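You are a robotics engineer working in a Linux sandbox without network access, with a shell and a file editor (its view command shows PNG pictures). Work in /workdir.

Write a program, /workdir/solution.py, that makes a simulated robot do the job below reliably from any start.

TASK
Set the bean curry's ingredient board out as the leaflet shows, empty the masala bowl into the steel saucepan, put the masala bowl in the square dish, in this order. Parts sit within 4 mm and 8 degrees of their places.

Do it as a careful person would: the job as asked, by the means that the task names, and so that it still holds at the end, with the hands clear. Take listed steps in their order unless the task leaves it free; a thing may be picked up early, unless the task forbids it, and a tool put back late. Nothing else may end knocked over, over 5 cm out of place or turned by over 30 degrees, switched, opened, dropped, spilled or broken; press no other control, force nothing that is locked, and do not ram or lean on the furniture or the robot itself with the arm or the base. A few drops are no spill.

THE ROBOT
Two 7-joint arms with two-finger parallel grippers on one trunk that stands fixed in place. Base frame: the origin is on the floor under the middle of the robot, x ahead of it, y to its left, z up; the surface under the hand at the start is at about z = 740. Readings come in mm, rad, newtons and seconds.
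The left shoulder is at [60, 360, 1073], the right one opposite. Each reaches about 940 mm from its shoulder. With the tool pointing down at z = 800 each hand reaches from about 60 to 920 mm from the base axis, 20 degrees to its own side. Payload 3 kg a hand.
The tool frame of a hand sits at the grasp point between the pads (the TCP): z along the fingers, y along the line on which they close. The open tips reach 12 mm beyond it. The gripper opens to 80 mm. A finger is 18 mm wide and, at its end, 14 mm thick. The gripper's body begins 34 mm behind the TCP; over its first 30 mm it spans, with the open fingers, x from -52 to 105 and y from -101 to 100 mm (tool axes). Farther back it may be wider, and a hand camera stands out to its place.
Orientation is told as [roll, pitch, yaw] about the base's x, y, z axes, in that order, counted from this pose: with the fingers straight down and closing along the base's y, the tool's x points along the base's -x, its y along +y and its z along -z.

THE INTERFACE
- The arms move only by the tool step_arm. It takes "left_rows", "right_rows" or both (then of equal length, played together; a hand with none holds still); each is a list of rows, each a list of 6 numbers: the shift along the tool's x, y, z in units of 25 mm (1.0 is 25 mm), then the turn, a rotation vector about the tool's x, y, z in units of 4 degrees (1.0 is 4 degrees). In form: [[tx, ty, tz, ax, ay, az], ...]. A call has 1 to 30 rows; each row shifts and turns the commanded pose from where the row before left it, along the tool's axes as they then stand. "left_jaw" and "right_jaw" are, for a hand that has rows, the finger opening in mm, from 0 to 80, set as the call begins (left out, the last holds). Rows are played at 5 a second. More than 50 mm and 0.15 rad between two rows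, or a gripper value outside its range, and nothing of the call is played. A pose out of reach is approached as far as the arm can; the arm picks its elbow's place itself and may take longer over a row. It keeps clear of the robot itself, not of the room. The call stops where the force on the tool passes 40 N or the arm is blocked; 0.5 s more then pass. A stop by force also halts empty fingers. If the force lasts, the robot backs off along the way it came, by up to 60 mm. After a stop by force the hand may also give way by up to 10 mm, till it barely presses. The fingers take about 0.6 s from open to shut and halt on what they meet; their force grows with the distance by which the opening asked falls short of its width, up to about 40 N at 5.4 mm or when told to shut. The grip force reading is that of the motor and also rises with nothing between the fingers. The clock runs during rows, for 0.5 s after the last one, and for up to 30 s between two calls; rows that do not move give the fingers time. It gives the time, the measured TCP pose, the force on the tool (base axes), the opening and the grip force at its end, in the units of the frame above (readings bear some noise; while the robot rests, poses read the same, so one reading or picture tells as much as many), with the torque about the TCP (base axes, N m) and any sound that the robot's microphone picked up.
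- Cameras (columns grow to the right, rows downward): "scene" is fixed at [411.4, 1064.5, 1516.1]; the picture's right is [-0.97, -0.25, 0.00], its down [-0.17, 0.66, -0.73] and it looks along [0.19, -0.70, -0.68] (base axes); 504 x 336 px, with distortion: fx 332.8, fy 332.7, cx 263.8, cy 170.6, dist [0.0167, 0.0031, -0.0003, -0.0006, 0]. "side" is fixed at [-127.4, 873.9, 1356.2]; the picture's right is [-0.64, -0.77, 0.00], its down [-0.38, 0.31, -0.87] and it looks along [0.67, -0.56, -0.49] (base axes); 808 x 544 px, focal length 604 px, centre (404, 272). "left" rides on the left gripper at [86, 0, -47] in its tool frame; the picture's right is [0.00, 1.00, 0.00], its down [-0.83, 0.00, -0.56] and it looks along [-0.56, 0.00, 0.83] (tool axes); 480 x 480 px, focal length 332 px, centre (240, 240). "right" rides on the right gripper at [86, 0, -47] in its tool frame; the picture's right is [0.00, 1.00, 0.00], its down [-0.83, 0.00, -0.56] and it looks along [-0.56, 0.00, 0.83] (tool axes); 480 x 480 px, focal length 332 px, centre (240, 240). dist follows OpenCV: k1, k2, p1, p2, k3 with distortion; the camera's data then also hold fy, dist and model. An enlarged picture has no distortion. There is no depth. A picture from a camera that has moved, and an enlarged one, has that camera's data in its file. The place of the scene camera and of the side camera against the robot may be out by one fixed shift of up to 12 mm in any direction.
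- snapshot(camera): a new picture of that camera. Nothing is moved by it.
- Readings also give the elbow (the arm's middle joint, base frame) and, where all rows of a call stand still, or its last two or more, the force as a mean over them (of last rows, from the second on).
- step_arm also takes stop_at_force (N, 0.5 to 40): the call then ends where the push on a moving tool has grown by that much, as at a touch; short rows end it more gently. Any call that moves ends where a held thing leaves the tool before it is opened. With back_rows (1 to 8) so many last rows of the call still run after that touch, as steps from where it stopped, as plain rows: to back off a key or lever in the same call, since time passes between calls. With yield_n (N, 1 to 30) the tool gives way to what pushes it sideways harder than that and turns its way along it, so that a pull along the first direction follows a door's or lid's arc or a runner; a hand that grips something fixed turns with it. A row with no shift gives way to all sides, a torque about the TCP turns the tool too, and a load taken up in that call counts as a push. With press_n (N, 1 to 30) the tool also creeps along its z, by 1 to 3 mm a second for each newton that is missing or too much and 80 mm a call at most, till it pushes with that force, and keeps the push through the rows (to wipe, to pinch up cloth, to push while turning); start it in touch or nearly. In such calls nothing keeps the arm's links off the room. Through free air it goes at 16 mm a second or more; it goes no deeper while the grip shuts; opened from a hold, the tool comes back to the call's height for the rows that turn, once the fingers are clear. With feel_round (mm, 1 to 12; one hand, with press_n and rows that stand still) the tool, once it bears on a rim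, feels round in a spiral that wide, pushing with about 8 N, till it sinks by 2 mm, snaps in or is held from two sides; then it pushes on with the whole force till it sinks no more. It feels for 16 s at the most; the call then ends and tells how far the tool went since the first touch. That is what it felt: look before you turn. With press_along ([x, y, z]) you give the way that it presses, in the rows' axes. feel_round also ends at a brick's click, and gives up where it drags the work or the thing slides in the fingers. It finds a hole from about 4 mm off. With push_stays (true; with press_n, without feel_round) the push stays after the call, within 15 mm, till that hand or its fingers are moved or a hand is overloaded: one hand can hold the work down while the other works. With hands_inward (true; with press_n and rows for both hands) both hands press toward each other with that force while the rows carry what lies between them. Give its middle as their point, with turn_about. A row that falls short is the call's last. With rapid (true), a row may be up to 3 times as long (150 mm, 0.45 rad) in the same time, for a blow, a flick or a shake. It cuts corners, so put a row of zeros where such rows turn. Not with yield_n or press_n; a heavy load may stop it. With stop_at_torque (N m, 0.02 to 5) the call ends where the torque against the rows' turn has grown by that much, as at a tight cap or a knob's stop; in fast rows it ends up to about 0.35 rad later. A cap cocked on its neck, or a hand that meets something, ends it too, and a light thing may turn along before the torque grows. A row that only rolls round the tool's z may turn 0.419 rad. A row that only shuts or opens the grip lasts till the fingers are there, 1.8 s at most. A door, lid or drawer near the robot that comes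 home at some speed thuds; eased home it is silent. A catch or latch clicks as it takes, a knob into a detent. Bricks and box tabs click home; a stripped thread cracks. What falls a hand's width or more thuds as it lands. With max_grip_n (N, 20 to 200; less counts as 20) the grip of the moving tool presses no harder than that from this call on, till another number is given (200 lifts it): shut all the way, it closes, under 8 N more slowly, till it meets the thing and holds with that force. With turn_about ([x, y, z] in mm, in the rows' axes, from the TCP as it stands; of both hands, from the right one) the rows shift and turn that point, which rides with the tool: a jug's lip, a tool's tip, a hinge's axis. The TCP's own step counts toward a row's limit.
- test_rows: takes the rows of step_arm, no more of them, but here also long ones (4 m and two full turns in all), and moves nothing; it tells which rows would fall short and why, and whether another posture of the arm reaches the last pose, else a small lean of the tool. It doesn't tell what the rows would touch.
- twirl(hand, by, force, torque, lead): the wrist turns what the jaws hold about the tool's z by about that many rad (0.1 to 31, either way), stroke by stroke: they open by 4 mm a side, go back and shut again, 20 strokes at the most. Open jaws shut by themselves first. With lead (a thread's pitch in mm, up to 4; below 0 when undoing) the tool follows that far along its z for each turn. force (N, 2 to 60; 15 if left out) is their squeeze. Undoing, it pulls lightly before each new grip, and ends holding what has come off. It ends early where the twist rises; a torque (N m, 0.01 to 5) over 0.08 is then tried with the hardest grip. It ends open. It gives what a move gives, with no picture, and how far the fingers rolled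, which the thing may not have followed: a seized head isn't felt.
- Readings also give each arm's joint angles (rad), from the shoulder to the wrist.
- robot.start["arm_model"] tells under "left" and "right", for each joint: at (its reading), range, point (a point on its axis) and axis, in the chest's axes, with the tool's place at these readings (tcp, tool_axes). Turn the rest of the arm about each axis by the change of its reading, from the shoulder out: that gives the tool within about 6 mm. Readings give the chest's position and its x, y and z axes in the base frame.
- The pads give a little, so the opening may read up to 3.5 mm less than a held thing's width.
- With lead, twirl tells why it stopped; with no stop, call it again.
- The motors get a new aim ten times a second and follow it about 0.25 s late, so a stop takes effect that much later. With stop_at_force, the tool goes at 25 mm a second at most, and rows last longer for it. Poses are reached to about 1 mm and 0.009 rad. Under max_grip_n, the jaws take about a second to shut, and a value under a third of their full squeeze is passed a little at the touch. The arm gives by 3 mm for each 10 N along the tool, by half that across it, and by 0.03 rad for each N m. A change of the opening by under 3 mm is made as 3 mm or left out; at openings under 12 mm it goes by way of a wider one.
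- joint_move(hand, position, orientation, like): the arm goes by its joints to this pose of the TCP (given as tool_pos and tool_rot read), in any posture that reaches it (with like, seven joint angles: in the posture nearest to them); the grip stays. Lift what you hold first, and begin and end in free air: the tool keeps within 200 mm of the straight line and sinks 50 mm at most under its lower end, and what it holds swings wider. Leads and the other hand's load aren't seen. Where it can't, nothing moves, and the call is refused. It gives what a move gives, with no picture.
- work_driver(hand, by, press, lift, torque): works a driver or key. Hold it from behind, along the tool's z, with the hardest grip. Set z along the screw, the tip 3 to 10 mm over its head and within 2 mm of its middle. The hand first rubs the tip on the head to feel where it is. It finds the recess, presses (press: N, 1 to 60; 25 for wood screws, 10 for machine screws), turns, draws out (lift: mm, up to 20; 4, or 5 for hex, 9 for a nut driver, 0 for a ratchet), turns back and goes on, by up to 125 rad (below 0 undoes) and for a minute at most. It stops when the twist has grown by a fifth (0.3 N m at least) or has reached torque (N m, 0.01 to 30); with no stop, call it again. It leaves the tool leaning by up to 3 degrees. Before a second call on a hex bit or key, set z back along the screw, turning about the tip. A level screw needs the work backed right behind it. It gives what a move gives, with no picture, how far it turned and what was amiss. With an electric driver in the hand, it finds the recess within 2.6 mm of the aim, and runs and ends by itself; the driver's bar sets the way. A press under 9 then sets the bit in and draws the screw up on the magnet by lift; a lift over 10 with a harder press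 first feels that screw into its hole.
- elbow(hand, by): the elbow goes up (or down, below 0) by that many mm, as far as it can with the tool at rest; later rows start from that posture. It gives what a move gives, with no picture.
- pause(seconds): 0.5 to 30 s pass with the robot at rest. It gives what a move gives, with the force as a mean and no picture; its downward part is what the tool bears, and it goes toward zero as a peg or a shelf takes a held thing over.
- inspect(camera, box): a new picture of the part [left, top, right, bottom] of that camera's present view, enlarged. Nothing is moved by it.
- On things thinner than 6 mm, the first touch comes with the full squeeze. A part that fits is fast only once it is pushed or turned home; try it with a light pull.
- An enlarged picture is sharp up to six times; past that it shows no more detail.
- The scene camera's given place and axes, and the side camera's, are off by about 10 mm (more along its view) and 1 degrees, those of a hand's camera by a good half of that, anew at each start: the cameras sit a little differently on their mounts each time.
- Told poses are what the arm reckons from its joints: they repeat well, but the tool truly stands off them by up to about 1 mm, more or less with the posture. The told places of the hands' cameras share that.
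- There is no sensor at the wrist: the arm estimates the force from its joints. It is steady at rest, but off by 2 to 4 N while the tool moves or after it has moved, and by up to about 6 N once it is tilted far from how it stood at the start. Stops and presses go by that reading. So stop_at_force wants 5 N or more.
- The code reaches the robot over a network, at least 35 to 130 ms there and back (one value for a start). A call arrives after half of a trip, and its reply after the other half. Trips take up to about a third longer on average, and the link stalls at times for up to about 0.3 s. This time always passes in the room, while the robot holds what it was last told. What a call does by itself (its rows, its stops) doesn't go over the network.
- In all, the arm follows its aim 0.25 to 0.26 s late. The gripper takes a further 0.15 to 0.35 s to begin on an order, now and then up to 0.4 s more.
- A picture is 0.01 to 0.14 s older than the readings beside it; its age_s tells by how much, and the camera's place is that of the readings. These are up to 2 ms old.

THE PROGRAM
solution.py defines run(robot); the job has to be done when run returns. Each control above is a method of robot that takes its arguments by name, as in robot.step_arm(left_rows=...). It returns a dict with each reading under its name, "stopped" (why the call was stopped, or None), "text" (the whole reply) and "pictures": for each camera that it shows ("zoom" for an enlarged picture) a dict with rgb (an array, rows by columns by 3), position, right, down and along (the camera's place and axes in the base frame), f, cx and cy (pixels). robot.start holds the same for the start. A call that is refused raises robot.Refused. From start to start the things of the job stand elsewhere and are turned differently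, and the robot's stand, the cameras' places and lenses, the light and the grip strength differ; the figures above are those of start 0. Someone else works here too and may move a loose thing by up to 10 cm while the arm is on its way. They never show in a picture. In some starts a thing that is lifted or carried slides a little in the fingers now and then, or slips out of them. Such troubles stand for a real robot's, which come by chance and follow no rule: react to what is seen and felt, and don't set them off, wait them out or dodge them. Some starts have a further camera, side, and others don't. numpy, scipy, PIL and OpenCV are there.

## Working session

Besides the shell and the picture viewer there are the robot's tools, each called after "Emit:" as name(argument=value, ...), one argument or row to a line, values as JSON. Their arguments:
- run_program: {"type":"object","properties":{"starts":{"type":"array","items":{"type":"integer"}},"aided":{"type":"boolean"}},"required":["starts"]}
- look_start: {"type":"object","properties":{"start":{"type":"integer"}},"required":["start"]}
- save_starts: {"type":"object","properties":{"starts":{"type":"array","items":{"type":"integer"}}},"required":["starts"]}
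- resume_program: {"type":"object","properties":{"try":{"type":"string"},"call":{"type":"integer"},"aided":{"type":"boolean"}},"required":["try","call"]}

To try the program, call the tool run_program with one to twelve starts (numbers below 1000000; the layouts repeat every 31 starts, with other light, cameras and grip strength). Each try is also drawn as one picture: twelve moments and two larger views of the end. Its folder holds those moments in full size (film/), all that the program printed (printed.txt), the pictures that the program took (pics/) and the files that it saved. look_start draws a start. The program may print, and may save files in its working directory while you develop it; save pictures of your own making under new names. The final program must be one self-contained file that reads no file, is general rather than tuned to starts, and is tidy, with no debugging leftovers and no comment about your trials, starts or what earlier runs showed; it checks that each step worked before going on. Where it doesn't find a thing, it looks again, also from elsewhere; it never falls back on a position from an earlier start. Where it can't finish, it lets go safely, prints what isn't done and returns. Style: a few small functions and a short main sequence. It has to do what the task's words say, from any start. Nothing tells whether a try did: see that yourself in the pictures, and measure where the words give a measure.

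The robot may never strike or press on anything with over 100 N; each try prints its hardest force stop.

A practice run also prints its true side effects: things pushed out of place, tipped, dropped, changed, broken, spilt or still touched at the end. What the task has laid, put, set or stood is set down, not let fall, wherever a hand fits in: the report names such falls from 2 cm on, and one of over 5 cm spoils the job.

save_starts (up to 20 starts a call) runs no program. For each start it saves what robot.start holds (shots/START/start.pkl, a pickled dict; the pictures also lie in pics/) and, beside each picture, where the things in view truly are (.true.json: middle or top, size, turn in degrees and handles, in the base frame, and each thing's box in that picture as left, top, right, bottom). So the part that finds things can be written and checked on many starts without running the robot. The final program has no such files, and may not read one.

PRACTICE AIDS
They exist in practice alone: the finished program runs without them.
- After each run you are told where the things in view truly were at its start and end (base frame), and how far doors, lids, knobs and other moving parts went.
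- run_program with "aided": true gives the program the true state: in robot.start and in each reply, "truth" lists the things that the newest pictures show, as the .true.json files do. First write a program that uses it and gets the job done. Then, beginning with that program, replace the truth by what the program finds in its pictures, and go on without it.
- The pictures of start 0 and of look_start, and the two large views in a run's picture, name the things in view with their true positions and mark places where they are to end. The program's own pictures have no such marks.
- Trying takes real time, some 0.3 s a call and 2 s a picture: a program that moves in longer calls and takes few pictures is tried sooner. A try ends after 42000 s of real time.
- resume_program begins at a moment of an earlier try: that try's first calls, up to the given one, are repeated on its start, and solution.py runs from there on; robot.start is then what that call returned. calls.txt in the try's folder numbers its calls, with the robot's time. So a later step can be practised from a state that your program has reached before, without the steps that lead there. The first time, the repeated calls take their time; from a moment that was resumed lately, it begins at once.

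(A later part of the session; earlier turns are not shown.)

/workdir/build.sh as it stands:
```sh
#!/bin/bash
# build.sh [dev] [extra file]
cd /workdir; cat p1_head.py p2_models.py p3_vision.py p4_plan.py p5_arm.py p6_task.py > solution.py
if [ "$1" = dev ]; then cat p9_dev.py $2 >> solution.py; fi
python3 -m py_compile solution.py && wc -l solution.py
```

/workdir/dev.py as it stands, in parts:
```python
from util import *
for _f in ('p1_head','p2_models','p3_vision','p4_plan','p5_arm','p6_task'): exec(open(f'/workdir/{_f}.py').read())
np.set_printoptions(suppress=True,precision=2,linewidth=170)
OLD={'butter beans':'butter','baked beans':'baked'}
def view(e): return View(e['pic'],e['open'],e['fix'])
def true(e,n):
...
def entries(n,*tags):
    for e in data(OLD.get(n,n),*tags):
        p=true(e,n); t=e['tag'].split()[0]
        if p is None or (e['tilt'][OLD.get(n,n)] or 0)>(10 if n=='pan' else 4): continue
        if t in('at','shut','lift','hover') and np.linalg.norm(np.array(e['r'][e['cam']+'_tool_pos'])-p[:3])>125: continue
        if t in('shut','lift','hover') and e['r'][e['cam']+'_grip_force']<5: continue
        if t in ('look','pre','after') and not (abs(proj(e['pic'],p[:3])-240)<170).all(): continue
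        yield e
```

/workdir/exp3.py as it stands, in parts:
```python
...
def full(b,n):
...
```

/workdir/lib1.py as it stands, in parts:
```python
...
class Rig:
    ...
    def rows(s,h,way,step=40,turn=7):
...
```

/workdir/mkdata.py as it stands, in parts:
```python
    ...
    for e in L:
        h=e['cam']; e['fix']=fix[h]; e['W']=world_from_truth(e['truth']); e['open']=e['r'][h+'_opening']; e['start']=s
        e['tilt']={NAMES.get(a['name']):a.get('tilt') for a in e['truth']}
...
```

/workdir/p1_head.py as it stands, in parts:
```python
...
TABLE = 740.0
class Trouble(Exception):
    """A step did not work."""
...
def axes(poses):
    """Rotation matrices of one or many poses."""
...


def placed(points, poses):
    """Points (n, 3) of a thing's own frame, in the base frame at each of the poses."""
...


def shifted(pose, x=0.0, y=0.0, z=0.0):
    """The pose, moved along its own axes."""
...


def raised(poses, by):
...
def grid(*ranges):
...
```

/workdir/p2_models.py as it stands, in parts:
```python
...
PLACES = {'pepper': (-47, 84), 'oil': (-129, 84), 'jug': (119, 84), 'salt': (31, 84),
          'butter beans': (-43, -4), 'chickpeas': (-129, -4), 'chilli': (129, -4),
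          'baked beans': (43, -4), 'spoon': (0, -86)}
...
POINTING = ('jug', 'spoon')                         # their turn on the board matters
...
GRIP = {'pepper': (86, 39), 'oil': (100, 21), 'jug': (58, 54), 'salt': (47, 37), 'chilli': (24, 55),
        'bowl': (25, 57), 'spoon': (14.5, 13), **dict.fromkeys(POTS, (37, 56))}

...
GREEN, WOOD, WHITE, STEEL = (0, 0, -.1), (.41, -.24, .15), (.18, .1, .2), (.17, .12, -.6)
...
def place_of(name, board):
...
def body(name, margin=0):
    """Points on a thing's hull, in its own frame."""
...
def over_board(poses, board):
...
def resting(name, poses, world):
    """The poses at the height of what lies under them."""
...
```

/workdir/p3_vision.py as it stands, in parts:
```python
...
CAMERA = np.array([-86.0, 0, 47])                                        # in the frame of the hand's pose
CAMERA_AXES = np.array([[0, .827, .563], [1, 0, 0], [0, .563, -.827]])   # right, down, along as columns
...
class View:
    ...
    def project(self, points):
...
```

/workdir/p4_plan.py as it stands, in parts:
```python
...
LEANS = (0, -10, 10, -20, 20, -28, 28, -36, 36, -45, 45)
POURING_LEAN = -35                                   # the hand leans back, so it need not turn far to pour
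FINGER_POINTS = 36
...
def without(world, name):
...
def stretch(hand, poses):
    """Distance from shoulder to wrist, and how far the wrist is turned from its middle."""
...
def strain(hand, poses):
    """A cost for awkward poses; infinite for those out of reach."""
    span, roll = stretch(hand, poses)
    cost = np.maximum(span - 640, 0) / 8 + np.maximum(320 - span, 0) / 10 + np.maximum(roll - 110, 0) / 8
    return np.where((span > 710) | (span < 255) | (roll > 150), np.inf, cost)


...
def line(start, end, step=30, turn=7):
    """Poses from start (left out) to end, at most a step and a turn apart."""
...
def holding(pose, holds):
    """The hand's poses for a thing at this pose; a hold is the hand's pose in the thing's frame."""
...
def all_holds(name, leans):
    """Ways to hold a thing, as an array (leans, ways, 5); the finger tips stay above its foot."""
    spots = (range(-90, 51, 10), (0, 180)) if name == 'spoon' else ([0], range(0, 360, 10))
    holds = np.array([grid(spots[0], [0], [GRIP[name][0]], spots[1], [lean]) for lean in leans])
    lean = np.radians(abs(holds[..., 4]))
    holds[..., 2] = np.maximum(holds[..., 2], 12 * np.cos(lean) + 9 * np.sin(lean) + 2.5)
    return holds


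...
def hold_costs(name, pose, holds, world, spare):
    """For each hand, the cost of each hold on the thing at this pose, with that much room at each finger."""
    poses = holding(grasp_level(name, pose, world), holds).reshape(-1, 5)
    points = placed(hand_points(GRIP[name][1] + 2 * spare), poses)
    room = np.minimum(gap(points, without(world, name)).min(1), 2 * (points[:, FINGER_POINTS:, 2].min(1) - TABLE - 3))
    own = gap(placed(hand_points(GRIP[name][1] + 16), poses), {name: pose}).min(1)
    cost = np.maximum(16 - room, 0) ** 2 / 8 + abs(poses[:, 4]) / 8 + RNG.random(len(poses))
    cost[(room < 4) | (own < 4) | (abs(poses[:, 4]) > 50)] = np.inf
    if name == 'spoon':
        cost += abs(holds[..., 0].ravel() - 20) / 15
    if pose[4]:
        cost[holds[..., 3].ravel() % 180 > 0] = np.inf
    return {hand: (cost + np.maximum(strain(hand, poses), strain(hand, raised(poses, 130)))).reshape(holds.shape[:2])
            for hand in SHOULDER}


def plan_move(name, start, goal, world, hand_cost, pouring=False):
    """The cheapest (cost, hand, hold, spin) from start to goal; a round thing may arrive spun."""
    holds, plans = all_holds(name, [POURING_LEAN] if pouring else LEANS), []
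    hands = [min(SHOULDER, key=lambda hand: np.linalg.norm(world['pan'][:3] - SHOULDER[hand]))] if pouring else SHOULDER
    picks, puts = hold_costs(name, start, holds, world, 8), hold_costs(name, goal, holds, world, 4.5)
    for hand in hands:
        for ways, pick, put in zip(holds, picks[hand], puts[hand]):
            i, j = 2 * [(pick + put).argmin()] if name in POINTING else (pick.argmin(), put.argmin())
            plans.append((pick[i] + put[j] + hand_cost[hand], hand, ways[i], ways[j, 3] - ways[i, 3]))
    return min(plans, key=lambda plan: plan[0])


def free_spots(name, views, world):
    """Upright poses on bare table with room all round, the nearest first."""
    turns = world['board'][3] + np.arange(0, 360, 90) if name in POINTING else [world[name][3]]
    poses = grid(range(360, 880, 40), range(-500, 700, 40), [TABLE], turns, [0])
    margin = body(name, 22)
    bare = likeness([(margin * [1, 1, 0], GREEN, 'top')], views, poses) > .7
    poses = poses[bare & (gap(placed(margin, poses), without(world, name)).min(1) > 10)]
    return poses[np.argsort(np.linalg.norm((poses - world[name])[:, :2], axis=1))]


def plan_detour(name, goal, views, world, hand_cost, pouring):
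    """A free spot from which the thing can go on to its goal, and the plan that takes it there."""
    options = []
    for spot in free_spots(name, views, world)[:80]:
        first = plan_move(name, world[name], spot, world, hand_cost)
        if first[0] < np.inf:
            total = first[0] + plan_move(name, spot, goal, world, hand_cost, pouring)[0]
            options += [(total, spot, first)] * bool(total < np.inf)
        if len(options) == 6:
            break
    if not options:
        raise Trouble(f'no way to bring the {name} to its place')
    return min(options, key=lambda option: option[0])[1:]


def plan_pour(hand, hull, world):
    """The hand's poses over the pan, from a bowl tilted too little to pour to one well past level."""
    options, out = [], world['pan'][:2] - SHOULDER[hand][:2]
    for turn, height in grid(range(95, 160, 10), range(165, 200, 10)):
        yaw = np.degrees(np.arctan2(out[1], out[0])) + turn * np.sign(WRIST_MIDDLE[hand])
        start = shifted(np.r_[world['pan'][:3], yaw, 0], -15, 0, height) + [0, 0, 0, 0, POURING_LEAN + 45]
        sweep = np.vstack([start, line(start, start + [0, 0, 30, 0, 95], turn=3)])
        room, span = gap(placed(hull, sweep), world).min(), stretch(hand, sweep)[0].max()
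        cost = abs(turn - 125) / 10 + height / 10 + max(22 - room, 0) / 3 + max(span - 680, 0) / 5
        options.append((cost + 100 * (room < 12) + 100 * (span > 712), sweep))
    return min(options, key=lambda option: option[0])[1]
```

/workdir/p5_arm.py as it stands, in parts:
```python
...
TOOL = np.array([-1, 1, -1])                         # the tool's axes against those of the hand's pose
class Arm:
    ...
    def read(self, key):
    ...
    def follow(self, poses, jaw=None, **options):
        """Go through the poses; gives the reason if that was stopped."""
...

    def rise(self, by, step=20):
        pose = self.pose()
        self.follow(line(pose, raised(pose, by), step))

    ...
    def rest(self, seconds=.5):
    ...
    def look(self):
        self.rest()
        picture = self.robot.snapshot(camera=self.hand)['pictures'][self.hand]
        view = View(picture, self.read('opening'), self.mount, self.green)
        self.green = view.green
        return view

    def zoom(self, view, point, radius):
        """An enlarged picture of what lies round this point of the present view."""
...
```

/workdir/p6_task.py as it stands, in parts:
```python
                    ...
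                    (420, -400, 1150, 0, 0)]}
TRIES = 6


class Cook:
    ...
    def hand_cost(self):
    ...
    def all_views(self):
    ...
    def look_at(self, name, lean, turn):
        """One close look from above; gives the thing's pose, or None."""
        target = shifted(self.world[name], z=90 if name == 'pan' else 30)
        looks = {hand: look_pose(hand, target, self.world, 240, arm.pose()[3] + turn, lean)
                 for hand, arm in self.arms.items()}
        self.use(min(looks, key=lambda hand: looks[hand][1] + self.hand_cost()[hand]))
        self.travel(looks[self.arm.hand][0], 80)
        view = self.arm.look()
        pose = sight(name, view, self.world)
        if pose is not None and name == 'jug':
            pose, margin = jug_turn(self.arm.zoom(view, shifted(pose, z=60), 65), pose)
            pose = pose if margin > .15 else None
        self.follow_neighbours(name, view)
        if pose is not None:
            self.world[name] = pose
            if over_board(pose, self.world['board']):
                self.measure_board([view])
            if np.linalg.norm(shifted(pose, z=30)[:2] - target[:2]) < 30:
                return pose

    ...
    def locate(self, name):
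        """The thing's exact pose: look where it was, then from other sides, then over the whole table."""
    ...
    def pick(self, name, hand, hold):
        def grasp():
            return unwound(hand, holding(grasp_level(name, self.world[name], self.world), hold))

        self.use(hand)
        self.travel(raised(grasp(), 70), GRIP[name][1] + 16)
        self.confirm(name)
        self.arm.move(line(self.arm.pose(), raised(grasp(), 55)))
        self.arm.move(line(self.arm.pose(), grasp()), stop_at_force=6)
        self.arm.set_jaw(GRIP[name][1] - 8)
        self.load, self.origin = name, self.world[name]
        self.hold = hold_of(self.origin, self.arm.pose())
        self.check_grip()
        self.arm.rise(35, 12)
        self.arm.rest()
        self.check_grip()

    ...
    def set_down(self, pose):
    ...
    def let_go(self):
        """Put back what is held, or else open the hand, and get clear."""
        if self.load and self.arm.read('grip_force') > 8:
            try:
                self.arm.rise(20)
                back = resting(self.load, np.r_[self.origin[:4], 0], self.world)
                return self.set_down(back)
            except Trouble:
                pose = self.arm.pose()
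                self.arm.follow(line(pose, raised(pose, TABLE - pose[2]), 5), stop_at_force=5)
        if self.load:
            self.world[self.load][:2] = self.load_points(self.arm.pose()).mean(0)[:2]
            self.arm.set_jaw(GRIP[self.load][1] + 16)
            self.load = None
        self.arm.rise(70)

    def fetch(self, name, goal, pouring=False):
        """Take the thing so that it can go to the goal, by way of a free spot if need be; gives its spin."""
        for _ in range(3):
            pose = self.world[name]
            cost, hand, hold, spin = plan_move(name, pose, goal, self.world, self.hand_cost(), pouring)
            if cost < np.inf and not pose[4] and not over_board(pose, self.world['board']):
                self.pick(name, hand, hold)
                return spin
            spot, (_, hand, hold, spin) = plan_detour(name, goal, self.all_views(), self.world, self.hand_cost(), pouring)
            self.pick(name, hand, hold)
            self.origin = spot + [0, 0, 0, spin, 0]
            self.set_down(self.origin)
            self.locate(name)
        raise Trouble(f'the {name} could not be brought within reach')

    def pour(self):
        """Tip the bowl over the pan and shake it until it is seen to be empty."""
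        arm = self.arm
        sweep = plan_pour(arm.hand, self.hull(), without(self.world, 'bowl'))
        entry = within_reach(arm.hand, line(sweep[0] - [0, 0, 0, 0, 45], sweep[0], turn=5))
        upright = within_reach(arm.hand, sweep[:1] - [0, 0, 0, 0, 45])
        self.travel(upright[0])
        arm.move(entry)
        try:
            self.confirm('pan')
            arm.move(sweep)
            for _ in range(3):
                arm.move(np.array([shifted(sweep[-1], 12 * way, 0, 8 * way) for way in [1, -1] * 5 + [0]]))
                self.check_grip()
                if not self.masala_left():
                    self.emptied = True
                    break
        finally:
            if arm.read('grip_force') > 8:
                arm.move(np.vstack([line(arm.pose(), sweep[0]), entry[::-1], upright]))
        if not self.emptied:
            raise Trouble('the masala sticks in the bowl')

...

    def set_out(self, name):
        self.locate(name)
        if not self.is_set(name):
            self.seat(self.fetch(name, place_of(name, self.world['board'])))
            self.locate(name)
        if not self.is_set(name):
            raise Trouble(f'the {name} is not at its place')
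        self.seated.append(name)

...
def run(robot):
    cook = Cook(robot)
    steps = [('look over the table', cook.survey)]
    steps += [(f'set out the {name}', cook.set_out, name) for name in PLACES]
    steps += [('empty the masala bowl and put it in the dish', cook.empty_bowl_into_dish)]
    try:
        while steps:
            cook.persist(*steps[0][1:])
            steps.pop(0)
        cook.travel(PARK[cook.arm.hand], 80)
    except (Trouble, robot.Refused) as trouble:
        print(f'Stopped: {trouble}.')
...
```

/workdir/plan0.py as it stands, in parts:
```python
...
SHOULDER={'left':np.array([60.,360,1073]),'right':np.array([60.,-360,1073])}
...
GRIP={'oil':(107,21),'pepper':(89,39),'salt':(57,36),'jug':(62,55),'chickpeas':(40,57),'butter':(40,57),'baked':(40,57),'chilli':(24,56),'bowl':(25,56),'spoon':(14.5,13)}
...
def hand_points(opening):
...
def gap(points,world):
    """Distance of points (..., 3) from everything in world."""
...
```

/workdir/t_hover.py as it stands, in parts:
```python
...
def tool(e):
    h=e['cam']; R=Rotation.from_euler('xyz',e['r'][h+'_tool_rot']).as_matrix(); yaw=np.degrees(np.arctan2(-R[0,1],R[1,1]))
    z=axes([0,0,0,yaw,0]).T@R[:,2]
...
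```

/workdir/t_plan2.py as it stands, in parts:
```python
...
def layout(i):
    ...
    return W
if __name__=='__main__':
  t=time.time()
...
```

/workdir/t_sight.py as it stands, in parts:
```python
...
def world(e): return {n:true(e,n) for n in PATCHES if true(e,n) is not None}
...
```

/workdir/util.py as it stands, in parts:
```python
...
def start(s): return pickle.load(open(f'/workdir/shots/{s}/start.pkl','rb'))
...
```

```bash
cd /workdir && cat > t_why.py <<'E'
from t_plan2 import *
for i,n in ((5,'jug'),(8,'jug'),(8,'salt'),(28,'jug'),(17,'spoon')):
    W=layout(i)
    for m in PLACES:
        if m==n: break
        W[m]=place_of(m,W['board'])
    goal=place_of(n,W['board']); H=all_holds(n,LEANS)
    a,b=hold_costs(n,W[n],H,W,8),hold_costs(n,goal,H,W,4.5)
    print(i,n,W[n],goal,{h:(np.isfinite(a[h]).sum(),a[h].min().round(),np.isfinite(b[h]).sum(),b[h].min().round()) for h in a})
    print('  near',{m:round(np.linalg.norm((W[m]-W[n])[:2])) for m in W if np.linalg.norm((W[m]-W[n])[:2])<140}, 'leaflet', W['leaflet'])
    for h in a:
        print('  ',h,'pick',[(int(H[k,j,4]),int(H[k,j,3])) for k,j in zip(*np.nonzero(np.isfinite(a[h])))][:12],'put leans',[int(H[k,0,4]) for k in range(len(H)) if np.isfinite(b[h][k]).any()])
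E
python3 t_why.py
```

```text
5 jug [855.02  43.23 740.   103.     0.  ] [753.06 -54.52 751.   -89.     0.  ] {'left': (np.int64(5), np.float64(12.0), np.int64(44), np.float64(5.0)), 'right': (np.int64(0), np.float64(inf), np.int64(124), np.float64(2.0))}
  near {'pepper': 125, 'jug': 0} leaflet [932.11 167.47 740.   -91.45   0.  ]
   left pick [(-28, 200), (28, 50), (-36, 190), (-36, 200), (36, 50)] put leans [-10, 10, -20, 20, -28, 28, -36, 36, -45, 45]
   right pick [] put leans [0, -10, 10, -20, 20, -28, 28, -36, 36, -45, 45]
8 jug [ 906.46  -85.92  740.   -160.      0.  ] [ 762.06 -178.52  751.    -89.      0.  ] {'left': (np.int64(0), np.float64(inf), np.int64(8), np.float64(13.0)), 'right': (np.int64(0), np.float64(inf), np.int64(147), np.float64(0.0))}
  near {'salt': 112, 'jug': 0, 'leaflet': 99} leaflet [982.49 -22.54 740.   -93.14   0.  ]
   left pick [] put leans [-36, 36, -45, 45]
   right pick [] put leans [0, -10, 10, -20, 20, -28, 28, -36, 36, -45, 45]
8 salt [ 866.   19.  740. -168.    0.] [760.53 -90.53 751.   -89.     0.  ] {'left': (np.int64(0), np.float64(inf), np.int64(0), np.float64(inf)), 'right': (np.int64(0), np.float64(inf), np.int64(50), np.float64(2.0))}
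  near {'oil': 119, 'pepper': 111, 'salt': 0, 'leaflet': 124} leaflet [982.49 -22.54 740.   -93.14   0.  ]
   left pick [] put leans []
   right pick [] put leans [0, -10, 10, -20, 20, -28, 28, -36]
28 jug [838. -22. 740.  90.   0.] [696.06 -51.52 751.   -89.     0.  ] {'left': (np.int64(5), np.float64(11.0), np.int64(125), np.float64(2.0)), 'right': (np.int64(15), np.float64(9.0), np.int64(143), np.float64(0.0))}
  near {'jug': 0} leaflet [947.92 132.04 740.   -89.38   0.  ]
   left pick [(-28, 230), (-36, 210), (-36, 220), (-36, 230), (-45, 230)] put leans [0, -10, 10, -20, 20, -28, 28, -36, 36, -45, 45]
   right pick [(-20, 310), (-20, 320), (-28, 310), (-28, 320), (-28, 330), (-28, 340), (-36, 310), (-36, 320), (-36, 330), (-36, 340), (-45, 310), (-45, 320)] put leans [0, -10, 10, -20, 20, -28, 28, -36, 36, -45, 45]
17 spoon [600. 238. 740.   0.   0.] [455.05   8.   751.   -92.     0.  ] {'left': (np.int64(3), np.float64(19.0), np.int64(64), np.float64(9.0)), 'right': (np.int64(2), np.float64(15.0), np.int64(64), np.float64(10.0))}
  near {'spoon': 0, 'oil': 111, 'chickpeas': 119} leaflet [889.38  76.43 740.   -86.99   0.  ]
   left pick [(36, 180), (36, 0), (45, 180)] put leans [0, -10, 10, -20, 20, -28, 28, -36, 36]
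   right pick [(36, 180), (45, 180)] put leans [0, -10, 10, -20, 20, -28, 28, -36, 36]
```

```bash
cd /workdir && cat > t_why2.py <<'E'
from t_plan2 import *
for i,n in ((8,'jug'),(8,'salt'),(5,'jug'),(28,'jug')):
  for seated in (0,1):
    W=layout(i)
    for m in PLACES:
        if m==n or not seated: break
        W[m]=place_of(m,W['board'])
    for z in ((58,66) if n=='jug' else (47,56)):
        H=all_holds(n,LEANS); H[...,2]=z
        P=holding(W[n],H).reshape(-1,5); pts=placed(hand_points(GRIP[n][1]+16),P)
        room=gap(pts,without(W,n)).min(1); own=gap(pts,{n:W[n]}).min(1)
        for h in SHOULDER:
            sp,roll=stretch(h,P); ok=(sp<716)&(roll<150)
            if not ok.any(): continue
            k=np.argmax(np.where(ok,np.minimum(room,own*2),-99))
            print(i,n,'seated' if seated else 'start',z,h,'n',(ok&(room>4)&(own>4)).sum(),'best',P[k,3:],'room',room[k].round(),'own',own[k].round(),'span',sp[k].round())
E
python3 t_why2.py; grep -n "710\|span" plan0.py | head
```

```text
8 jug start 58 right n 4 best [ 20. -36.] room 15.0 own 7.0 span 715.0
8 jug start 66 right n 16 best [ 20. -45.] room 17.0 own 7.0 span 705.0
8 jug seated 58 right n 4 best [ 20. -36.] room 15.0 own 7.0 span 715.0
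8 jug seated 66 right n 16 best [ 30. -45.] room 15.0 own 7.0 span 706.0
8 salt start 47 left n 20 best [-18. -28.] room 36.0 own 7.0 span 715.0
8 salt start 47 right n 2 best [182.  45.] room 20.0 own 5.0 span 715.0
8 salt start 56 left n 33 best [-18. -28.] room 42.0 own 7.0 span 714.0
8 salt start 56 right n 4 best [  2. -45.] room 21.0 own 7.0 span 713.0
8 salt seated 47 left n 1 best [162.  28.] room 12.0 own 7.0 span 715.0
8 salt seated 47 right n 0 best [-158.   45.] room -10.0 own 5.0 span 711.0
8 salt seated 56 left n 4 best [162.  28.] room 16.0 own 7.0 span 714.0
8 salt seated 56 right n 0 best [-158.   45.] room -10.0 own 7.0 span 709.0
5 jug start 58 left n 16 best [323. -28.] room 27.0 own 7.0 span 696.0
5 jug start 58 right n 1 best [413. -45.] room 27.0 own 5.0 span 715.0
5 jug start 66 left n 24 best [323. -28.] room 27.0 own 7.0 span 695.0
5 jug start 66 right n 1 best [413. -45.] room 50.0 own 5.0 span 713.0
5 jug seated 58 left n 6 best [303. -28.] room 17.0 own 7.0 span 707.0
5 jug seated 58 right n 0 best [413. -45.] room 2.0 own 5.0 span 715.0
5 jug seated 66 left n 7 best [303. -28.] room 17.0 own 7.0 span 706.0
5 jug seated 66 right n 0 best [413. -45.] room 2.0 own 5.0 span 713.0
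28 jug start 58 left n 7 best [310. -28.] room 36.0 own 7.0 span 711.0
28 jug start 58 right n 17 best [430. -28.] room 64.0 own 7.0 span 710.0
28 jug start 66 left n 10 best [310. -28.] room 43.0 own 7.0 span 709.0
28 jug start 66 right n 18 best [430. -28.] room 68.0 own 7.0 span 709.0
28 jug seated 58 left n 7 best [310. -28.] room 49.0 own 7.0 span 711.0
28 jug seated 58 right n 17 best [430. -28.] room 64.0 own 7.0 span 710.0
28 jug seated 66 left n 11 best [310. -28.] room 49.0 own 7.0 span 709.0
28 jug seated 66 right n 18 best [430. -28.] room 68.0 own 7.0 span 709.0
50:    span=np.linalg.norm(d-88*u,axis=1)
53:    cost=np.maximum(span-640,0)/8+np.maximum(320-span,0)/10+np.maximum(roll-110,0)/8
54:    return np.where((span>712)|(span<250)|(roll>152),np.inf,cost),span,roll
```

View /workdir/shots/8/pics/000_scene.png

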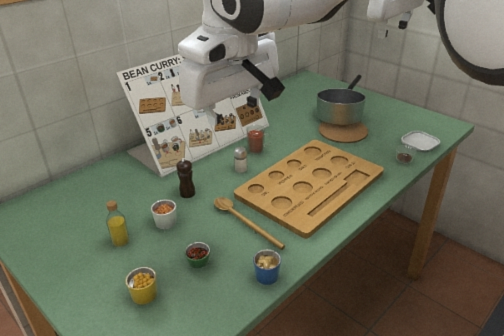

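```bash
cd /workdir && cat > ed.py <<'E'
def sub(f,a,b):
    s=open(f).read(); assert s.count(a)==1,(f,a,s.count(a)); open(f,'w').write(s.replace(a,b))
def between(f,a,b,new):
    s=open(f).read(); assert s.count(a)==1,(f,a,s.count(a)); i=s.index(a); j=s.index(b,i+1) if b else len(s); open(f,'w').write(s[:i]+new+s[j:])
E
python3 - <<'E'
from ed import *
sub('p2_models.py',"'bowl': (25, 57)","'bowl': (27, 57)")
sub('p4_plan.py',"""the finger tips stay above its foot.\"\"\"""","""the fingers clear its foot, the palm its rim.\"\"\"""")
sub('p4_plan.py',"""    holds[..., 2] = np.maximum(holds[..., 2], 12 * np.cos(lean) + 9 * np.sin(lean) + 2.5)""",
"""    holds[..., 2] = np.maximum(holds[..., 2] + 10 * lean * (name == 'jug'), 12 * np.cos(lean) + 9 * np.sin(lean) + 2.5)""")
sub('p4_plan.py',"(span > 710)","(span > 712)")
between('p4_plan.py','def plan_detour','def plan_pour','''def plan_detour(name, goal, views, world, later, hand_cost, pouring=False):
    """A free spot from which the thing can later go on to its goal, and the plan that takes it there."""
    options = []
    for spot in free_spots(name, views, world)[:120]:
        first = plan_move(name, world[name], spot, world, hand_cost)
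        if first[0] < np.inf:
            total = first[0] + plan_move(name, spot, goal, later, hand_cost, pouring)[0]
            options += [(total, spot, first)] * bool(total < np.inf)
        if len(options) == 12:
            break
    if not options:
        raise Trouble(f'no way to bring the {name} to its place')
    return min(options, key=lambda option: option[0])[1:]


''')
between('p6_task.py','    def fetch(','    def pour(','''    def shift(self, name, goal, later, pouring=False):
        """Stand the thing on a free spot from which it can go to the goal when the table is as told."""
        spot, (_, hand, hold, spin) = plan_detour(
            name, goal, self.all_views(), self.world, later, self.hand_cost(), pouring)
        self.pick(name, hand, hold)
        self.origin = spot + [0, 0, 0, spin, 0]
        self.set_down(self.origin)
        self.locate(name)

    def fetch(self, name, goal, pouring=False):
        """Take the thing so that it can go to the goal, by way of a free spot if need be; gives its spin."""
        for limit in (AWKWARD, np.inf, np.inf):
            pose = self.world[name]
            cost, hand, hold, spin = plan_move(name, pose, goal, self.world, self.hand_cost(), pouring)
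            if cost < limit and not pose[4] and not over_board(pose, self.world['board']):
                self.pick(name, hand, hold)
                return spin
            self.shift(name, goal, self.world, pouring)
        raise Trouble(f'the {name} could not be brought within reach')

''')
sub('p6_task.py',"TRIES = 6\n","TRIES = 6\nAWKWARD = 42                                         # a move that costs more is made by way of a free spot\n")
sub('p6_task.py',"""    def set_out(self, name):""","""    def clear_the_way(self):
        \"\"\"Bring nearer now whatever the things set out before it would put out of reach.\"\"\"
        later = dict(self.world)
        for name in PLACES:
            goal = place_of(name, self.world['board'])
            if ease(name, later) > max(AWKWARD / 2, ease(name, self.world) + 5):
                self.locate(name)
                self.shift(name, goal, later)
            later[name] = goal

    def set_out(self, name):""")
sub('p4_plan.py',"def plan_move(",'''def ease(name, world):
    """The cost of the easiest hold on the thing where it stands."""
    return min(costs.min() for costs in hold_costs(name, world[name], all_holds(name, LEANS), world, 8).values())


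def plan_move(''')
sub('p6_task.py',"    steps = [('look over the table', cook.survey)]\n","    steps = [('look over the table', cook.survey), ('clear the way', cook.clear_the_way)]\n")
E
cat > t_plan3.py <<'E'
from t_plan2 import *
for i in range(31):
    W=layout(i); L=dict(W); out=[]
    for n in PLACES:
        if n not in W: continue
        a,b=ease(n,L),ease(n,W); g=place_of(n,W['board']); c=plan_move(n,L[n],g,L,{'left':0,'right':0})[0]
        if a>12 or c>30: out.append(f'{n} then {a:.0f} now {b:.0f} direct {c:.0f}')
        L[n]=g
    c=plan_move('bowl',L['bowl'],np.r_[L['dish'][:2],744,0,0],L,{'left':0,'right':0},True)[0]
    print(i,out,round(c))
E
python3 t_plan3.py
```

```text
0 [] 23
1 [] 34
2 [] 17
3 [] 23
4 [] 18
5 ['jug then 12 now 10 direct inf'] 17
6 [] 21
7 [] 17
8 ['jug then 15 now 14 direct 22', 'salt then inf now 13 direct inf'] 17
9 [] 17
10 [] 17
11 ['spoon then 16 now 3 direct 33'] 18
12 [] 17
13 [] 23
14 [] 17
15 [] 17
16 ['jug then 20 now 5 direct 31'] 17
17 ['spoon then 14 now 3 direct 48'] 17
18 [] 26
19 [] 17
20 [] 17
21 [] 21
22 [] 22
23 ['spoon then 15 now 2 direct 31'] 18
24 [] 17
25 [] 18
26 [] 20
27 [] 17
28 ['jug then 9 now 9 direct inf'] 17
29 [] 17
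30 [] 19
```

```bash
cd /workdir && ./build.sh dev
```

```text
1092 solution.py
```

Emit:
run_program(
  starts=[62,70],
)

```text
start 62: the program crashed; ended at 108 s after 53 calls; force stops 0; side effects: none; picture: runs/011_start62/film.png
truly, at the start (base frame, mm): ingredient board middle [568.0, 249.0, 749.0], turned -94.0 degrees; curry spoon middle [417.0, 578.0, 747.0], turned 94.0 degrees; oil cruet middle [758.0, 377.0, 797.0], turned -7.0 degrees; pepper grinder middle [775.0, 276.0, 795.0], turned -3.0 degrees; salt cellar middle [790.0, 546.0, 776.0], turned -102.0 degrees; tomato jug middle [797.0, 142.0, 778.0], turned -179.0 degrees; chickpea pot middle [508.0, 506.0, 765.0], turned -135.0 degrees; butter bean pot middle [542.0, 609.0, 765.0], turned -118.0 degrees; baked bean pot middle [648.0, 618.0, 765.0], turned -63.0 degrees; chilli dish middle [757.0, 471.0, 755.0], turned 178.0 degrees; masala bowl middle [654.0, -31.0, 757.0], turned 20.0 degrees; steel saucepan middle [733.0, -226.0, 795.0], turned -19.0 degrees; saucer top [477.0, -164.0, 744.0], turned -99.0 degrees; square dish middle [477.0, -164.0, 746.0], turned -99.0 degrees
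truly, at the end (base frame, mm): ingredient board middle [568.0, 249.0, 749.0], turned -94.0 degrees; curry spoon middle [417.0, 578.0, 747.0], turned 94.0 degrees; oil cruet middle [758.0, 377.0, 797.0], turned -7.0 degrees; pepper grinder middle [775.0, 276.0, 795.0], turned -3.0 degrees; salt cellar middle [790.0, 546.0, 776.0], turned -102.0 degrees; tomato jug middle [797.0, 142.0, 778.0], turned -179.0 degrees; chickpea pot middle [508.0, 506.0, 765.0], turned -135.0 degrees; butter bean pot middle [542.0, 609.0, 765.0], turned -118.0 degrees; baked bean pot middle [648.0, 618.0, 765.0], turned -63.0 degrees; chilli dish middle [757.0, 471.0, 755.0], turned 178.0 degrees; masala bowl middle [654.0, -31.0, 757.0], turned 20.0 degrees; steel saucepan middle [733.0, -226.0, 795.0], turned -19.0 degrees; saucer top [477.0, -164.0, 744.0], turned -99.0 degrees; leaflet middle [982.0, 286.0, 873.0], turned -91.0 degrees
Traceback (most recent call last):
  File "solution.py", line 1091, in run
    try: _run(robot)
         ~~~~^^^^^^^
  File "solution.py", line 1049, in run
    cook.persist(*steps[0][1:])
    ~~~~~~~~~~~~^^^^^^^^^^^^^^^
  File "solution.py", line 1032, in persist
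    return step(*args)
  File "solution.py", line 1002, in set_out
    self.locate(name)
    ~~~~~~~~~~~^^^^^^
  File "solution.py", line 839, in locate
    pose = self.look_at(name, lean, turn)
  File "solution.py", line 810, in look_at
    looks = {hand: look_pose(hand, target, self.world, 240, arm.pose()[3] + turn, lean)
                   ~~~~~~~~~^^^^^^^^^^^^^^^^^^^^^^^^^^^^^^^^^^^^^^^^^^^^^^^^^^^^^^^^^^^
  File "solution.py", line 510, in look_pose
    poses[:, :3] = target - placed([CAMERA + distance * CAMERA_AXES[:, 2]], poses)[:, 0]
                   ~~~~~~~^~~~~~~~~~~~~~~~~~~~~~~~~~~~~~~~~~~~~~~~~~~~~~~~~~~~~~~~~~~~~~
ValueError: operands could not be broadcast together with shapes (5,) (144,3)

start 70: the program crashed; ended at 104 s after 53 calls; force stops 0; side effects: none; picture: runs/011_start70/film.png
truly, at the start (base frame, mm): ingredient board middle [676.0, -61.0, 749.0], turned -89.0 degrees; curry spoon middle [688.0, 170.0, 747.0], turned -3.0 degrees; oil cruet middle [857.0, 412.0, 797.0], turned -77.0 degrees; pepper grinder middle [888.0, 194.0, 795.0], turned -134.0 degrees; salt cellar middle [866.0, 19.0, 776.0], turned -168.0 degrees; tomato jug middle [898.0, -89.0, 778.0], turned -160.0 degrees; chickpea pot middle [688.0, 462.0, 765.0], turned -36.0 degrees; butter bean pot middle [542.0, 257.0, 765.0], turned -9.0 degrees; baked bean pot middle [836.0, 302.0, 765.0], turned -4.0 degrees; chilli dish middle [681.0, 328.0, 755.0], turned -15.0 degrees; masala bowl middle [553.0, -346.0, 757.0], turned -113.0 degrees; steel saucepan middle [864.0, -492.0, 788.0], turned -74.0 degrees; saucer top [565.0, -466.0, 744.0], turned -96.0 degrees
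truly, at the end (base frame, mm): ingredient board middle [676.0, -61.0, 749.0], turned -89.0 degrees; curry spoon middle [688.0, 170.0, 747.0], turned -3.0 degrees; oil cruet middle [857.0, 412.0, 797.0], turned -77.0 degrees; pepper grinder middle [888.0, 194.0, 795.0], turned -134.0 degrees; salt cellar middle [866.0, 19.0, 776.0], turned -168.0 degrees; tomato jug middle [898.0, -89.0, 778.0], turned -160.0 degrees; chickpea pot middle [688.0, 462.0, 765.0], turned -36.0 degrees; butter bean pot middle [542.0, 257.0, 765.0], turned -9.0 degrees; baked bean pot middle [836.0, 302.0, 765.0], turned -4.0 degrees; chilli dish middle [681.0, 328.0, 755.0], turned -15.0 degrees; masala bowl middle [553.0, -346.0, 757.0], turned -113.0 degrees; steel saucepan middle [864.0, -492.0, 788.0], turned -74.0 degrees; saucer top [565.0, -466.0, 744.0], turned -96.0 degrees; square dish middle [565.0, -466.0, 746.0], turned -96.0 degrees
Traceback (most recent call last):
  File "solution.py", line 1091, in run
    try: _run(robot)
         ~~~~^^^^^^^
  File "solution.py", line 1049, in run
    cook.persist(*steps[0][1:])
    ~~~~~~~~~~~~^^^^^^^^^^^^^^^
  File "solution.py", line 1032, in persist
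    return step(*args)
  File "solution.py", line 997, in clear_the_way
    self.locate(name)
    ~~~~~~~~~~~^^^^^^
  File "solution.py", line 839, in locate
    pose = self.look_at(name, lean, turn)
  File "solution.py", line 810, in look_at
    looks = {hand: look_pose(hand, target, self.world, 240, arm.pose()[3] + turn, lean)
                   ~~~~~~~~~^^^^^^^^^^^^^^^^^^^^^^^^^^^^^^^^^^^^^^^^^^^^^^^^^^^^^^^^^^^
  File "solution.py", line 510, in look_pose
    poses[:, :3] = target - placed([CAMERA + distance * CAMERA_AXES[:, 2]], poses)[:, 0]
                   ~~~~~~~^~~~~~~~~~~~~~~~~~~~~~~~~~~~~~~~~~~~~~~~~~~~~~~~~~~~~~~~~~~~~~
ValueError: operands could not be broadcast together with shapes (5,) (144,3)
```

```bash
cd /workdir && cat runs/011_start62/notes.txt; python3 - <<'E'
from ed import *
sub('p6_task.py',"target = shifted(self.world[name], z=90 if name == 'pan' else 30)","target = shifted(self.world[name], z=90 if name == 'pan' else 30)[:3]")
sub('p6_task.py',"self.arm.zoom(view, shifted(pose, z=60), 65)","self.arm.zoom(view, shifted(pose, z=60)[:3], 65)")
E
cat > fake.py <<'E'
# kinematic stand-in: python3 fake.py LAYOUT [event...]  events: topple:NAME  move:NAME  board
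import sys
from t_plan2 import layout
from util import *
G={}
for _f in ('p1_head','p2_models','p3_vision','p4_plan','p5_arm','p6_task'): exec(compile(open(f'/workdir/{_f}.py').read(),_f,'exec'),G)
globals().update({k:v for k,v in G.items() if not k.startswith('__')})
np.set_printoptions(suppress=True,precision=1,linewidth=170)
class Fake:
    class Refused(Exception): pass
    def __init__(s,i,ev):
        s.T=layout(i); s.ev=set(ev); s.P={'left':np.array([375.,375,1149]),'right':np.array([484.,-34,1185])}; s.R={h:np.eye(3) for h in s.P}; s.jaw={h:80. for h in s.P}; s.held={h:None for h in s.P}; s.t=0; s.n=0; s.pics=0; s.minroom=(99,)
        s.start=s.reply(); s.rgb=np.full((48,48,3),(90,140,100),np.uint8).repeat(10,0).repeat(10,1)
    def reply(s,stopped=None):
        r=dict(time=s.t,stopped=stopped,text='')
        for h in s.P:
            r[h+'_tool_pos']=s.P[h].tolist(); r[h+'_tool_rot']=Rotation.from_matrix(s.R[h]).as_euler('xyz').tolist()
            r[h+'_opening']=GRIP[s.held[h][0]][1] if s.held[h] else s.jaw[h]; r[h+'_grip_force']=30 if s.held[h] else 0; r[h+'_force']=[0,0,0]
        return r
    def upd(s,h):
        n,p,R=s.held[h]; M=s.R[h]@R; up=M[:,2]
        if up[2]>.9: s.T[n]=np.r_[s.P[h]+s.R[h]@p,np.degrees(np.arctan2(M[1,0],M[0,0])),0]
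        else: s.T[n]=np.r_[s.P[h]+s.R[h]@p,np.degrees(np.arctan2(up[1],up[0])),np.degrees(np.arccos(up[2]))]
    def step_arm(s,stop_at_force=None,press_n=None,**k):
        h='left' if 'left_rows' in k else 'right'; rows=np.array(k[h+'_rows']); s.n+=1; s.t+=.5
        assert 1<=len(rows)<=30 and np.isfinite(rows).all() and np.linalg.norm(rows[:,:3],axis=1).max()<=2 and np.linalg.norm(rows[:,3:],axis=1).max()*4<=8.59,rows
        if h+'_jaw' in k:
            s.jaw[h]=j=k[h+'_jaw']
            if s.held[h] and j>GRIP[s.held[h][0]][1]:
                n=s.held[h][0]; s.held[h]=None; z=s.T[n][2]; s.T[n]=resting(n,s.T[n],s.T)
                if abs(z-s.T[n][2])>8: print('  DROP',n,z-s.T[n][2])
            for n in GRIP:
                if not s.held[h] and j<GRIP[n][1] and gap(s.P[h][None]-[0,0,8*(n=='spoon')],{n:s.T[n]})[0]<3:
                    s.held[h]=(n,s.R[h].T@(s.T[n][:3]-s.P[h]),s.R[h].T@axes(s.T[n]))
        for r in rows:
            s.t+=.2; s.P[h]=s.P[h]+s.R[h]@(r[:3]*25*TOOL); s.R[h]=s.R[h]@Rotation.from_rotvec(r[3:]*4*TOOL,degrees=True).as_matrix()
            R=s.R[h]; pose=np.r_[s.P[h],np.degrees(np.arctan2(-R[0,1],R[1,1])),np.degrees(np.arctan2(-R[2,0],R[2,2]))]
            sp,roll=stretch(h,pose[None])
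            if sp[0]>717 or sp[0]<245: print('  REACH',h,pose,sp)
            o=s.reply()[h+'_opening']; pts=placed(hand_points(o),pose); own=s.held[h][0] if s.held[h] else None
            for n in s.T:
                if n!=own: s.minroom=min(s.minroom,(round(gap(pts,{n:s.T[n]}).min(),1),n,round(s.t)))
            if s.held[h]:
                s.upd(h); n=own; floor=resting(n,s.T[n],s.T)[2]
                if 'topple:'+n in s.ev and s.T[n][2]>floor+20:
                    s.ev.remove('topple:'+n); s.held[h]=None; s.T[n]=resting(n,s.T[n]+[10,5,0,np.random.default_rng(s.n).uniform(0,360),90],s.T); print('  toppled',s.T[n]); continue
                if 'board' in s.ev and over_board(s.T[n],s.T['board']): s.ev.remove('board'); s.T['board']=s.T['board']+[-30,40,0,5,0]
                if s.T[n][2]<floor-.5 and r[:3].any():
                    if not stop_at_force: print('  RAM',n,s.T[n],floor)
                    s.P[h][2]+=floor-s.T[n][2]; s.upd(h); return s.reply('force')
        return s.reply()
    def pause(s,seconds): s.t+=seconds; return s.reply()
    def snapshot(s,camera,name=None):
        s.pics+=1; A=s.R[camera]@CAMERA_AXES
        return {'pictures':{name or camera:dict(rgb=s.rgb,f=332,cx=240,cy=240,position=s.P[camera]+s.R[camera]@CAMERA,right=A[:,0],down=A[:,1],along=A[:,2])}}
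    def inspect(s,camera,box): return s.snapshot(camera,'zoom')
def go(i,ev):
    F=Fake(i,ev); T=F.T; lk=G['likeness']
    def sight(name,view,world):
        if 'move:'+name in F.ev and F.jaw['left']+F.jaw['right']<160: F.ev.remove('move:'+name); T[name]=T[name]+[-60,50,0,0,0]
        return T[name].copy() if (abs(view.project(T[name][:3]+[0,0,20])-240)<240).all() else None
    G.update(sight=sight,find=lambda n,v,w,within=None,lying=False:(T[n].copy(),.8),find_large=lambda n,v:(T[n].copy(),.8),jug_turn=lambda v,p:(T['jug'].copy(),.5),
        fit_board=lambda v,p,w=None,c=False:(T['board'].copy(),np.zeros(6),.9*(np.linalg.norm((T['board']-p)[:2])<(w or [7])[0])),
        likeness=lambda pa,v,p:(p[:,0]>T['board'][0]-130)&(p[:,1]<T['board'][1]+480)&(p[:,1]>T['board'][1]-560))
    G['Cook'].masala_left=lambda s:False
    G['run'](F); print(i,'t',round(F.t),'calls',F.n,'pics',F.pics,'minroom',F.minroom)
if __name__=='__main__':
    for i in sys.argv[1].split(','): go(int(i),sys.argv[2:])
E
time python3 fake.py 0,8 2>&1 | tail -30
```

```text
76.0 fit_board 11 [569.1 248.7 -94.4] 0.85
76.0 fit_board 11 [564.7 245.9  83.9] 0.33
108.1 fit_board 15 [567.8 248.9 -94.8] 0.99
108.1 fit_board 15 [559.9 249.7  84.6] 0.34
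Done.
0 t 434 calls 165 pics 69 minroom (np.float64(1.9), 'oil', 143)
Done.
8 t 544 calls 188 pics 72 minroom (np.float64(1.1), 'oil', 206)
real	0m18.624s
user	0m16.013s
sys	0m2.687s
```

```bash
cd /workdir && (time python3 fake.py 0,8,5,17,1 topple:salt topple:pepper topple:oil move:jug move:bowl move:dish move:pan board) 2>&1 | cut -c1-200 | tail -70
```

```text
  toppled [785.  281.  760.5 248.2  90. ]
Trouble: the pepper is not in the hand.
Trouble: no way to bring the pepper to its place.
Trouble: no way to bring the pepper to its place.
Trouble: no way to bring the pepper to its place.
Trouble: no way to bring the pepper to its place.
Trouble: no way to bring the pepper to its place.
Stopped: no way to bring the pepper to its place.
Not done: set out the pepper, set out the oil, set out the jug, set out the salt, set out the butter beans, set out the chickpeas, set out the chilli, set out the baked beans, set out the spoon, empty
0 t 126 calls 39 pics 23 minroom (np.float64(7.0), 'pepper', 102)
  toppled [876.   24.  759.5 138.7  90. ]
Trouble: the salt is not in the hand.
Trouble: no way to bring the salt to its place.
  toppled [898.  199.  760.5  46.6  90. ]
Trouble: the pepper is not in the hand.
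Trouble: no way to bring the pepper to its place.
Trouble: no way to bring the pepper to its place.
Trouble: no way to bring the pepper to its place.
Trouble: no way to bring the pepper to its place.
Trouble: no way to bring the pepper to its place.
Stopped: no way to bring the pepper to its place.
Not done: set out the pepper, set out the oil, set out the jug, set out the salt, set out the butter beans, set out the chickpeas, set out the chilli, set out the baked beans, set out the spoon, empty
8 t 163 calls 53 pics 27 minroom (np.float64(5.0), 'salt', 106)
  toppled [888.  208.  760.5 423.2  90. ]
Trouble: the pepper is not in the hand.
Trouble: no way to bring the pepper to its place.
Trouble: no way to bring the pepper to its place.
Trouble: no way to bring the pepper to its place.
Trouble: no way to bring the pepper to its place.
Trouble: no way to bring the pepper to its place.
Stopped: no way to bring the pepper to its place.
Not done: set out the pepper, set out the oil, set out the jug, set out the salt, set out the butter beans, set out the chickpeas, set out the chilli, set out the baked beans, set out the spoon, empty
5 t 136 calls 40 pics 24 minroom (np.float64(7.1), 'pepper', 106)
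  toppled [457.  420.  760.5 338.2  90. ]
Trouble: the pepper is not in the hand.
Trouble: no way to bring the pepper to its place.
Trouble: no way to bring the pepper to its place.
Trouble: no way to bring the pepper to its place.
Trouble: no way to bring the pepper to its place.
Trouble: no way to bring the pepper to its place.
Stopped: no way to bring the pepper to its place.
Not done: set out the pepper, set out the oil, set out the jug, set out the salt, set out the butter beans, set out the chickpeas, set out the chilli, set out the baked beans, set out the spoon, empty
17 t 133 calls 40 pics 24 minroom (np.float64(7.0), 'pepper', 108)
  toppled [822.  250.  760.5 179.2  90. ]
Trouble: the pepper is not in the hand.
Trouble: no way to bring the pepper to its place.
Trouble: no way to bring the pepper to its place.
Trouble: no way to bring the pepper to its place.
Trouble: no way to bring the pepper to its place.
Trouble: no way to bring the pepper to its place.
Stopped: no way to bring the pepper to its place.
Not done: set out the pepper, set out the oil, set out the jug, set out the salt, set out the butter beans, set out the chickpeas, set out the chilli, set out the baked beans, set out the spoon, empty
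1 t 133 calls 39 pics 23 minroom (np.float64(7.0), 'pepper', 108)

real	2m59.528s
user	2m20.557s
sys	0m38.498s
```

```bash
cd /workdir && cat > t_lie.py <<'E'
from t_plan2 import *
for i,n,p in ((0,'pepper',[785,281,760.5,248.2,90]),(17,'pepper',[457,420,760.5,338.2,90]),(1,'pepper',[822,250,760.5,179.2,90])):
    W=layout(i); W[n]=np.array(p,float); H=all_holds(n,LEANS)
    P=holding(W[n],H).reshape(-1,5); ok=(abs(P[:,4])<=50)&(H[...,3].ravel()%180==0); P=P[ok]
    pts=placed(hand_points(GRIP[n][1]+16),P)
    print(i,np.c_[P,gap(pts,without(W,n)).min(1),pts[:,36:,2].min(1)-740,gap(pts,{n:W[n]}).min(1),np.array(stretch('left',P)).T,np.array(stretch('right',P)).T].round())
    print({m:gap(pts,{m:W[m]}).min(1).round() for m in W if gap(pts,{m:W[m]}).min()<10})
E
python3 t_lie.py
```

```text
0 [[753. 201. 760. 248.  45. -22.  16.   7. 636.  33. 727. 172.]
 [753. 201. 760. 428. -45. -22. -11.   7. 636. 147. 727.   8.]]
{'pepper': array([7., 7.]), 'jug': array([-22., -22.])}
17 [[537. 388. 760. 338.  45.   2.  16.   7. 559.  24. 853. 114.]
 [537. 388. 760. 518. -45.   2. -11.   7. 559. 156. 853.  66.]]
{'pepper': array([7., 7.]), 'baked beans': array([6., 5.]), 'chilli': array([2., 2.])}
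1 [[736. 251. 760. 179.  45.  -6.  16.   7. 528. 114. 758.  67.]
 [736. 251. 760. 359. -45.  -6. -11.   7. 528.  66. 758. 113.]]
{'spoon': array([-6., -6.]), 'pepper': array([7., 7.])}
```

```bash
cd /workdir && python3 - <<'E'
from ed import *
sub('p4_plan.py',"POURING_LEAN = -35 ","LYING_LEANS = (-45, -60, 60, -75, 75, -90, 90, -110, 110)\nPOURING_LEAN = -35 ")
sub('p4_plan.py',"(abs(poses[:, 4]) > 50)","(abs(poses[:, 4]) > 62)")
sub('p4_plan.py',"all_holds(name, [POURING_LEAN] if pouring else LEANS), []","all_holds(name, [POURING_LEAN] if pouring else LYING_LEANS if start[4] else LEANS), []")
between('p4_plan.py','def free_spots','def plan_pour','''def free_spots(name, views, world, lean):
    """Poses, upright or lying, on bare table with room all round, the nearest first."""
    turns = world['board'][3] + np.arange(0, 360, 90) if name in POINTING or lean else [world[name][3]]
    poses = grid(range(360, 880, 40), range(-500, 700, 40), [TABLE], turns, [0])
    margin = placed(body(name, 22), [0, 0, 0, 0, lean])
    bare = likeness([(margin * [1, 1, 0], GREEN, 'top')], views, poses) > .7
    poses = poses[bare & (gap(placed(margin, poses), without(world, name)).min(1) > 10)] + [0, 0, 0, 0, lean]
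    return resting(name, poses[np.argsort(np.linalg.norm((poses - world[name])[:, :2], axis=1))], world)


def plan_detour(name, goal, views, world, later, hand_cost, pouring=False):
    """A free spot from which the thing can later go on to its goal, and the plan that takes it there.

    A fallen thing that can't be stood up from where it lies is first laid down where it can.
    """
    for lean in sorted({0, world[name][4]}):
        options = []
        for spot in free_spots(name, views, world, lean)[:160]:
            first = plan_move(name, world[name], spot, world, hand_cost)
            if first[0] < np.inf:
                onward = np.r_[spot[:2], TABLE, 0, 0] if lean else goal
                total = first[0] + plan_move(name, spot, onward, later, hand_cost, pouring)[0]
                options += [(total, spot, first)] * bool(total < np.inf)
            if len(options) == 12:
                break
        if options:
            return min(options, key=lambda option: option[0])[1:]
    raise Trouble(f'no way to bring the {name} to its place')


''')
sub('p6_task.py',"""        self.arm.rise(35, 12)
        self.arm.rest()
""","""        self.arm.rise(45)
""")
sub('p5_arm.py',"""    def rise(self, by, step=20):
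        pose = self.pose()
        self.follow(line(pose, raised(pose, by), step))""","""    def rise(self, by):
        pose = self.pose()
        self.follow(line(pose, raised(pose, by), 18))""")
sub('p6_task.py',"for limit in (AWKWARD, np.inf, np.inf):","for limit in (AWKWARD, np.inf, np.inf, np.inf):")
sub('p6_task.py',"back = resting(self.load, np.r_[self.origin[:4], 0], self.world)\n                return self.set_down(back)","return self.set_down(self.origin)")
E
(time python3 fake.py 0,17,1 topple:salt topple:pepper topple:oil move:jug move:bowl move:dish move:pan board) 2>&1 | cut -c1-160 | uniq | tail -50
```

```text
  toppled [785.  281.  760.5 248.2  90. ]
Trouble: the pepper is not in the hand.
Trouble: no way to bring the pepper to its place.
Stopped: no way to bring the pepper to its place.
Not done: set out the pepper, set out the oil, set out the jug, set out the salt, set out the butter beans, set out the chickpeas, set out the chilli, set out t
0 t 125 calls 39 pics 23 minroom (np.float64(7.0), 'pepper', 102)
  toppled [457.  420.  760.5 338.2  90. ]
Trouble: the pepper is not in the hand.
Trouble: the board is no longer where it was.
  toppled [765.  -27.  760.  233.9  90. ]
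Trouble: the oil is not in the hand.
Trouble: the jug is no longer where it was.
  toppled [860.  352.  759.5  93.3  90. ]
Trouble: the salt is not in the hand.
Trouble: no way to bring the salt to its place.
Stopped: no way to bring the salt to its place.
Not done: set out the salt, set out the butter beans, set out the chickpeas, set out the chilli, set out the baked beans, set out the spoon, empty the masala bo
17 t 383 calls 145 pics 60 minroom (np.float64(1.6), 'oil', 262)
  toppled [822.  250.  760.5 234.7  90. ]
Trouble: the pepper is not in the hand.
Trouble: the board is no longer where it was.
  toppled [791.   30.  760.  175.8  90. ]
Trouble: the oil is not in the hand.
Trouble: the jug is no longer where it was.
  toppled [602.  454.  759.5 149.3  90. ]
Trouble: the salt is not in the hand.
Trouble: the bowl is no longer where it was.
Trouble: the pan is no longer where it was.
Trouble: the dish is no longer where it was.
Done.
1 t 760 calls 297 pics 109 minroom (np.float64(-0.5), 'dish', 721)

real	4m36.645s
user	3m37.306s
sys	0m59.423s
```

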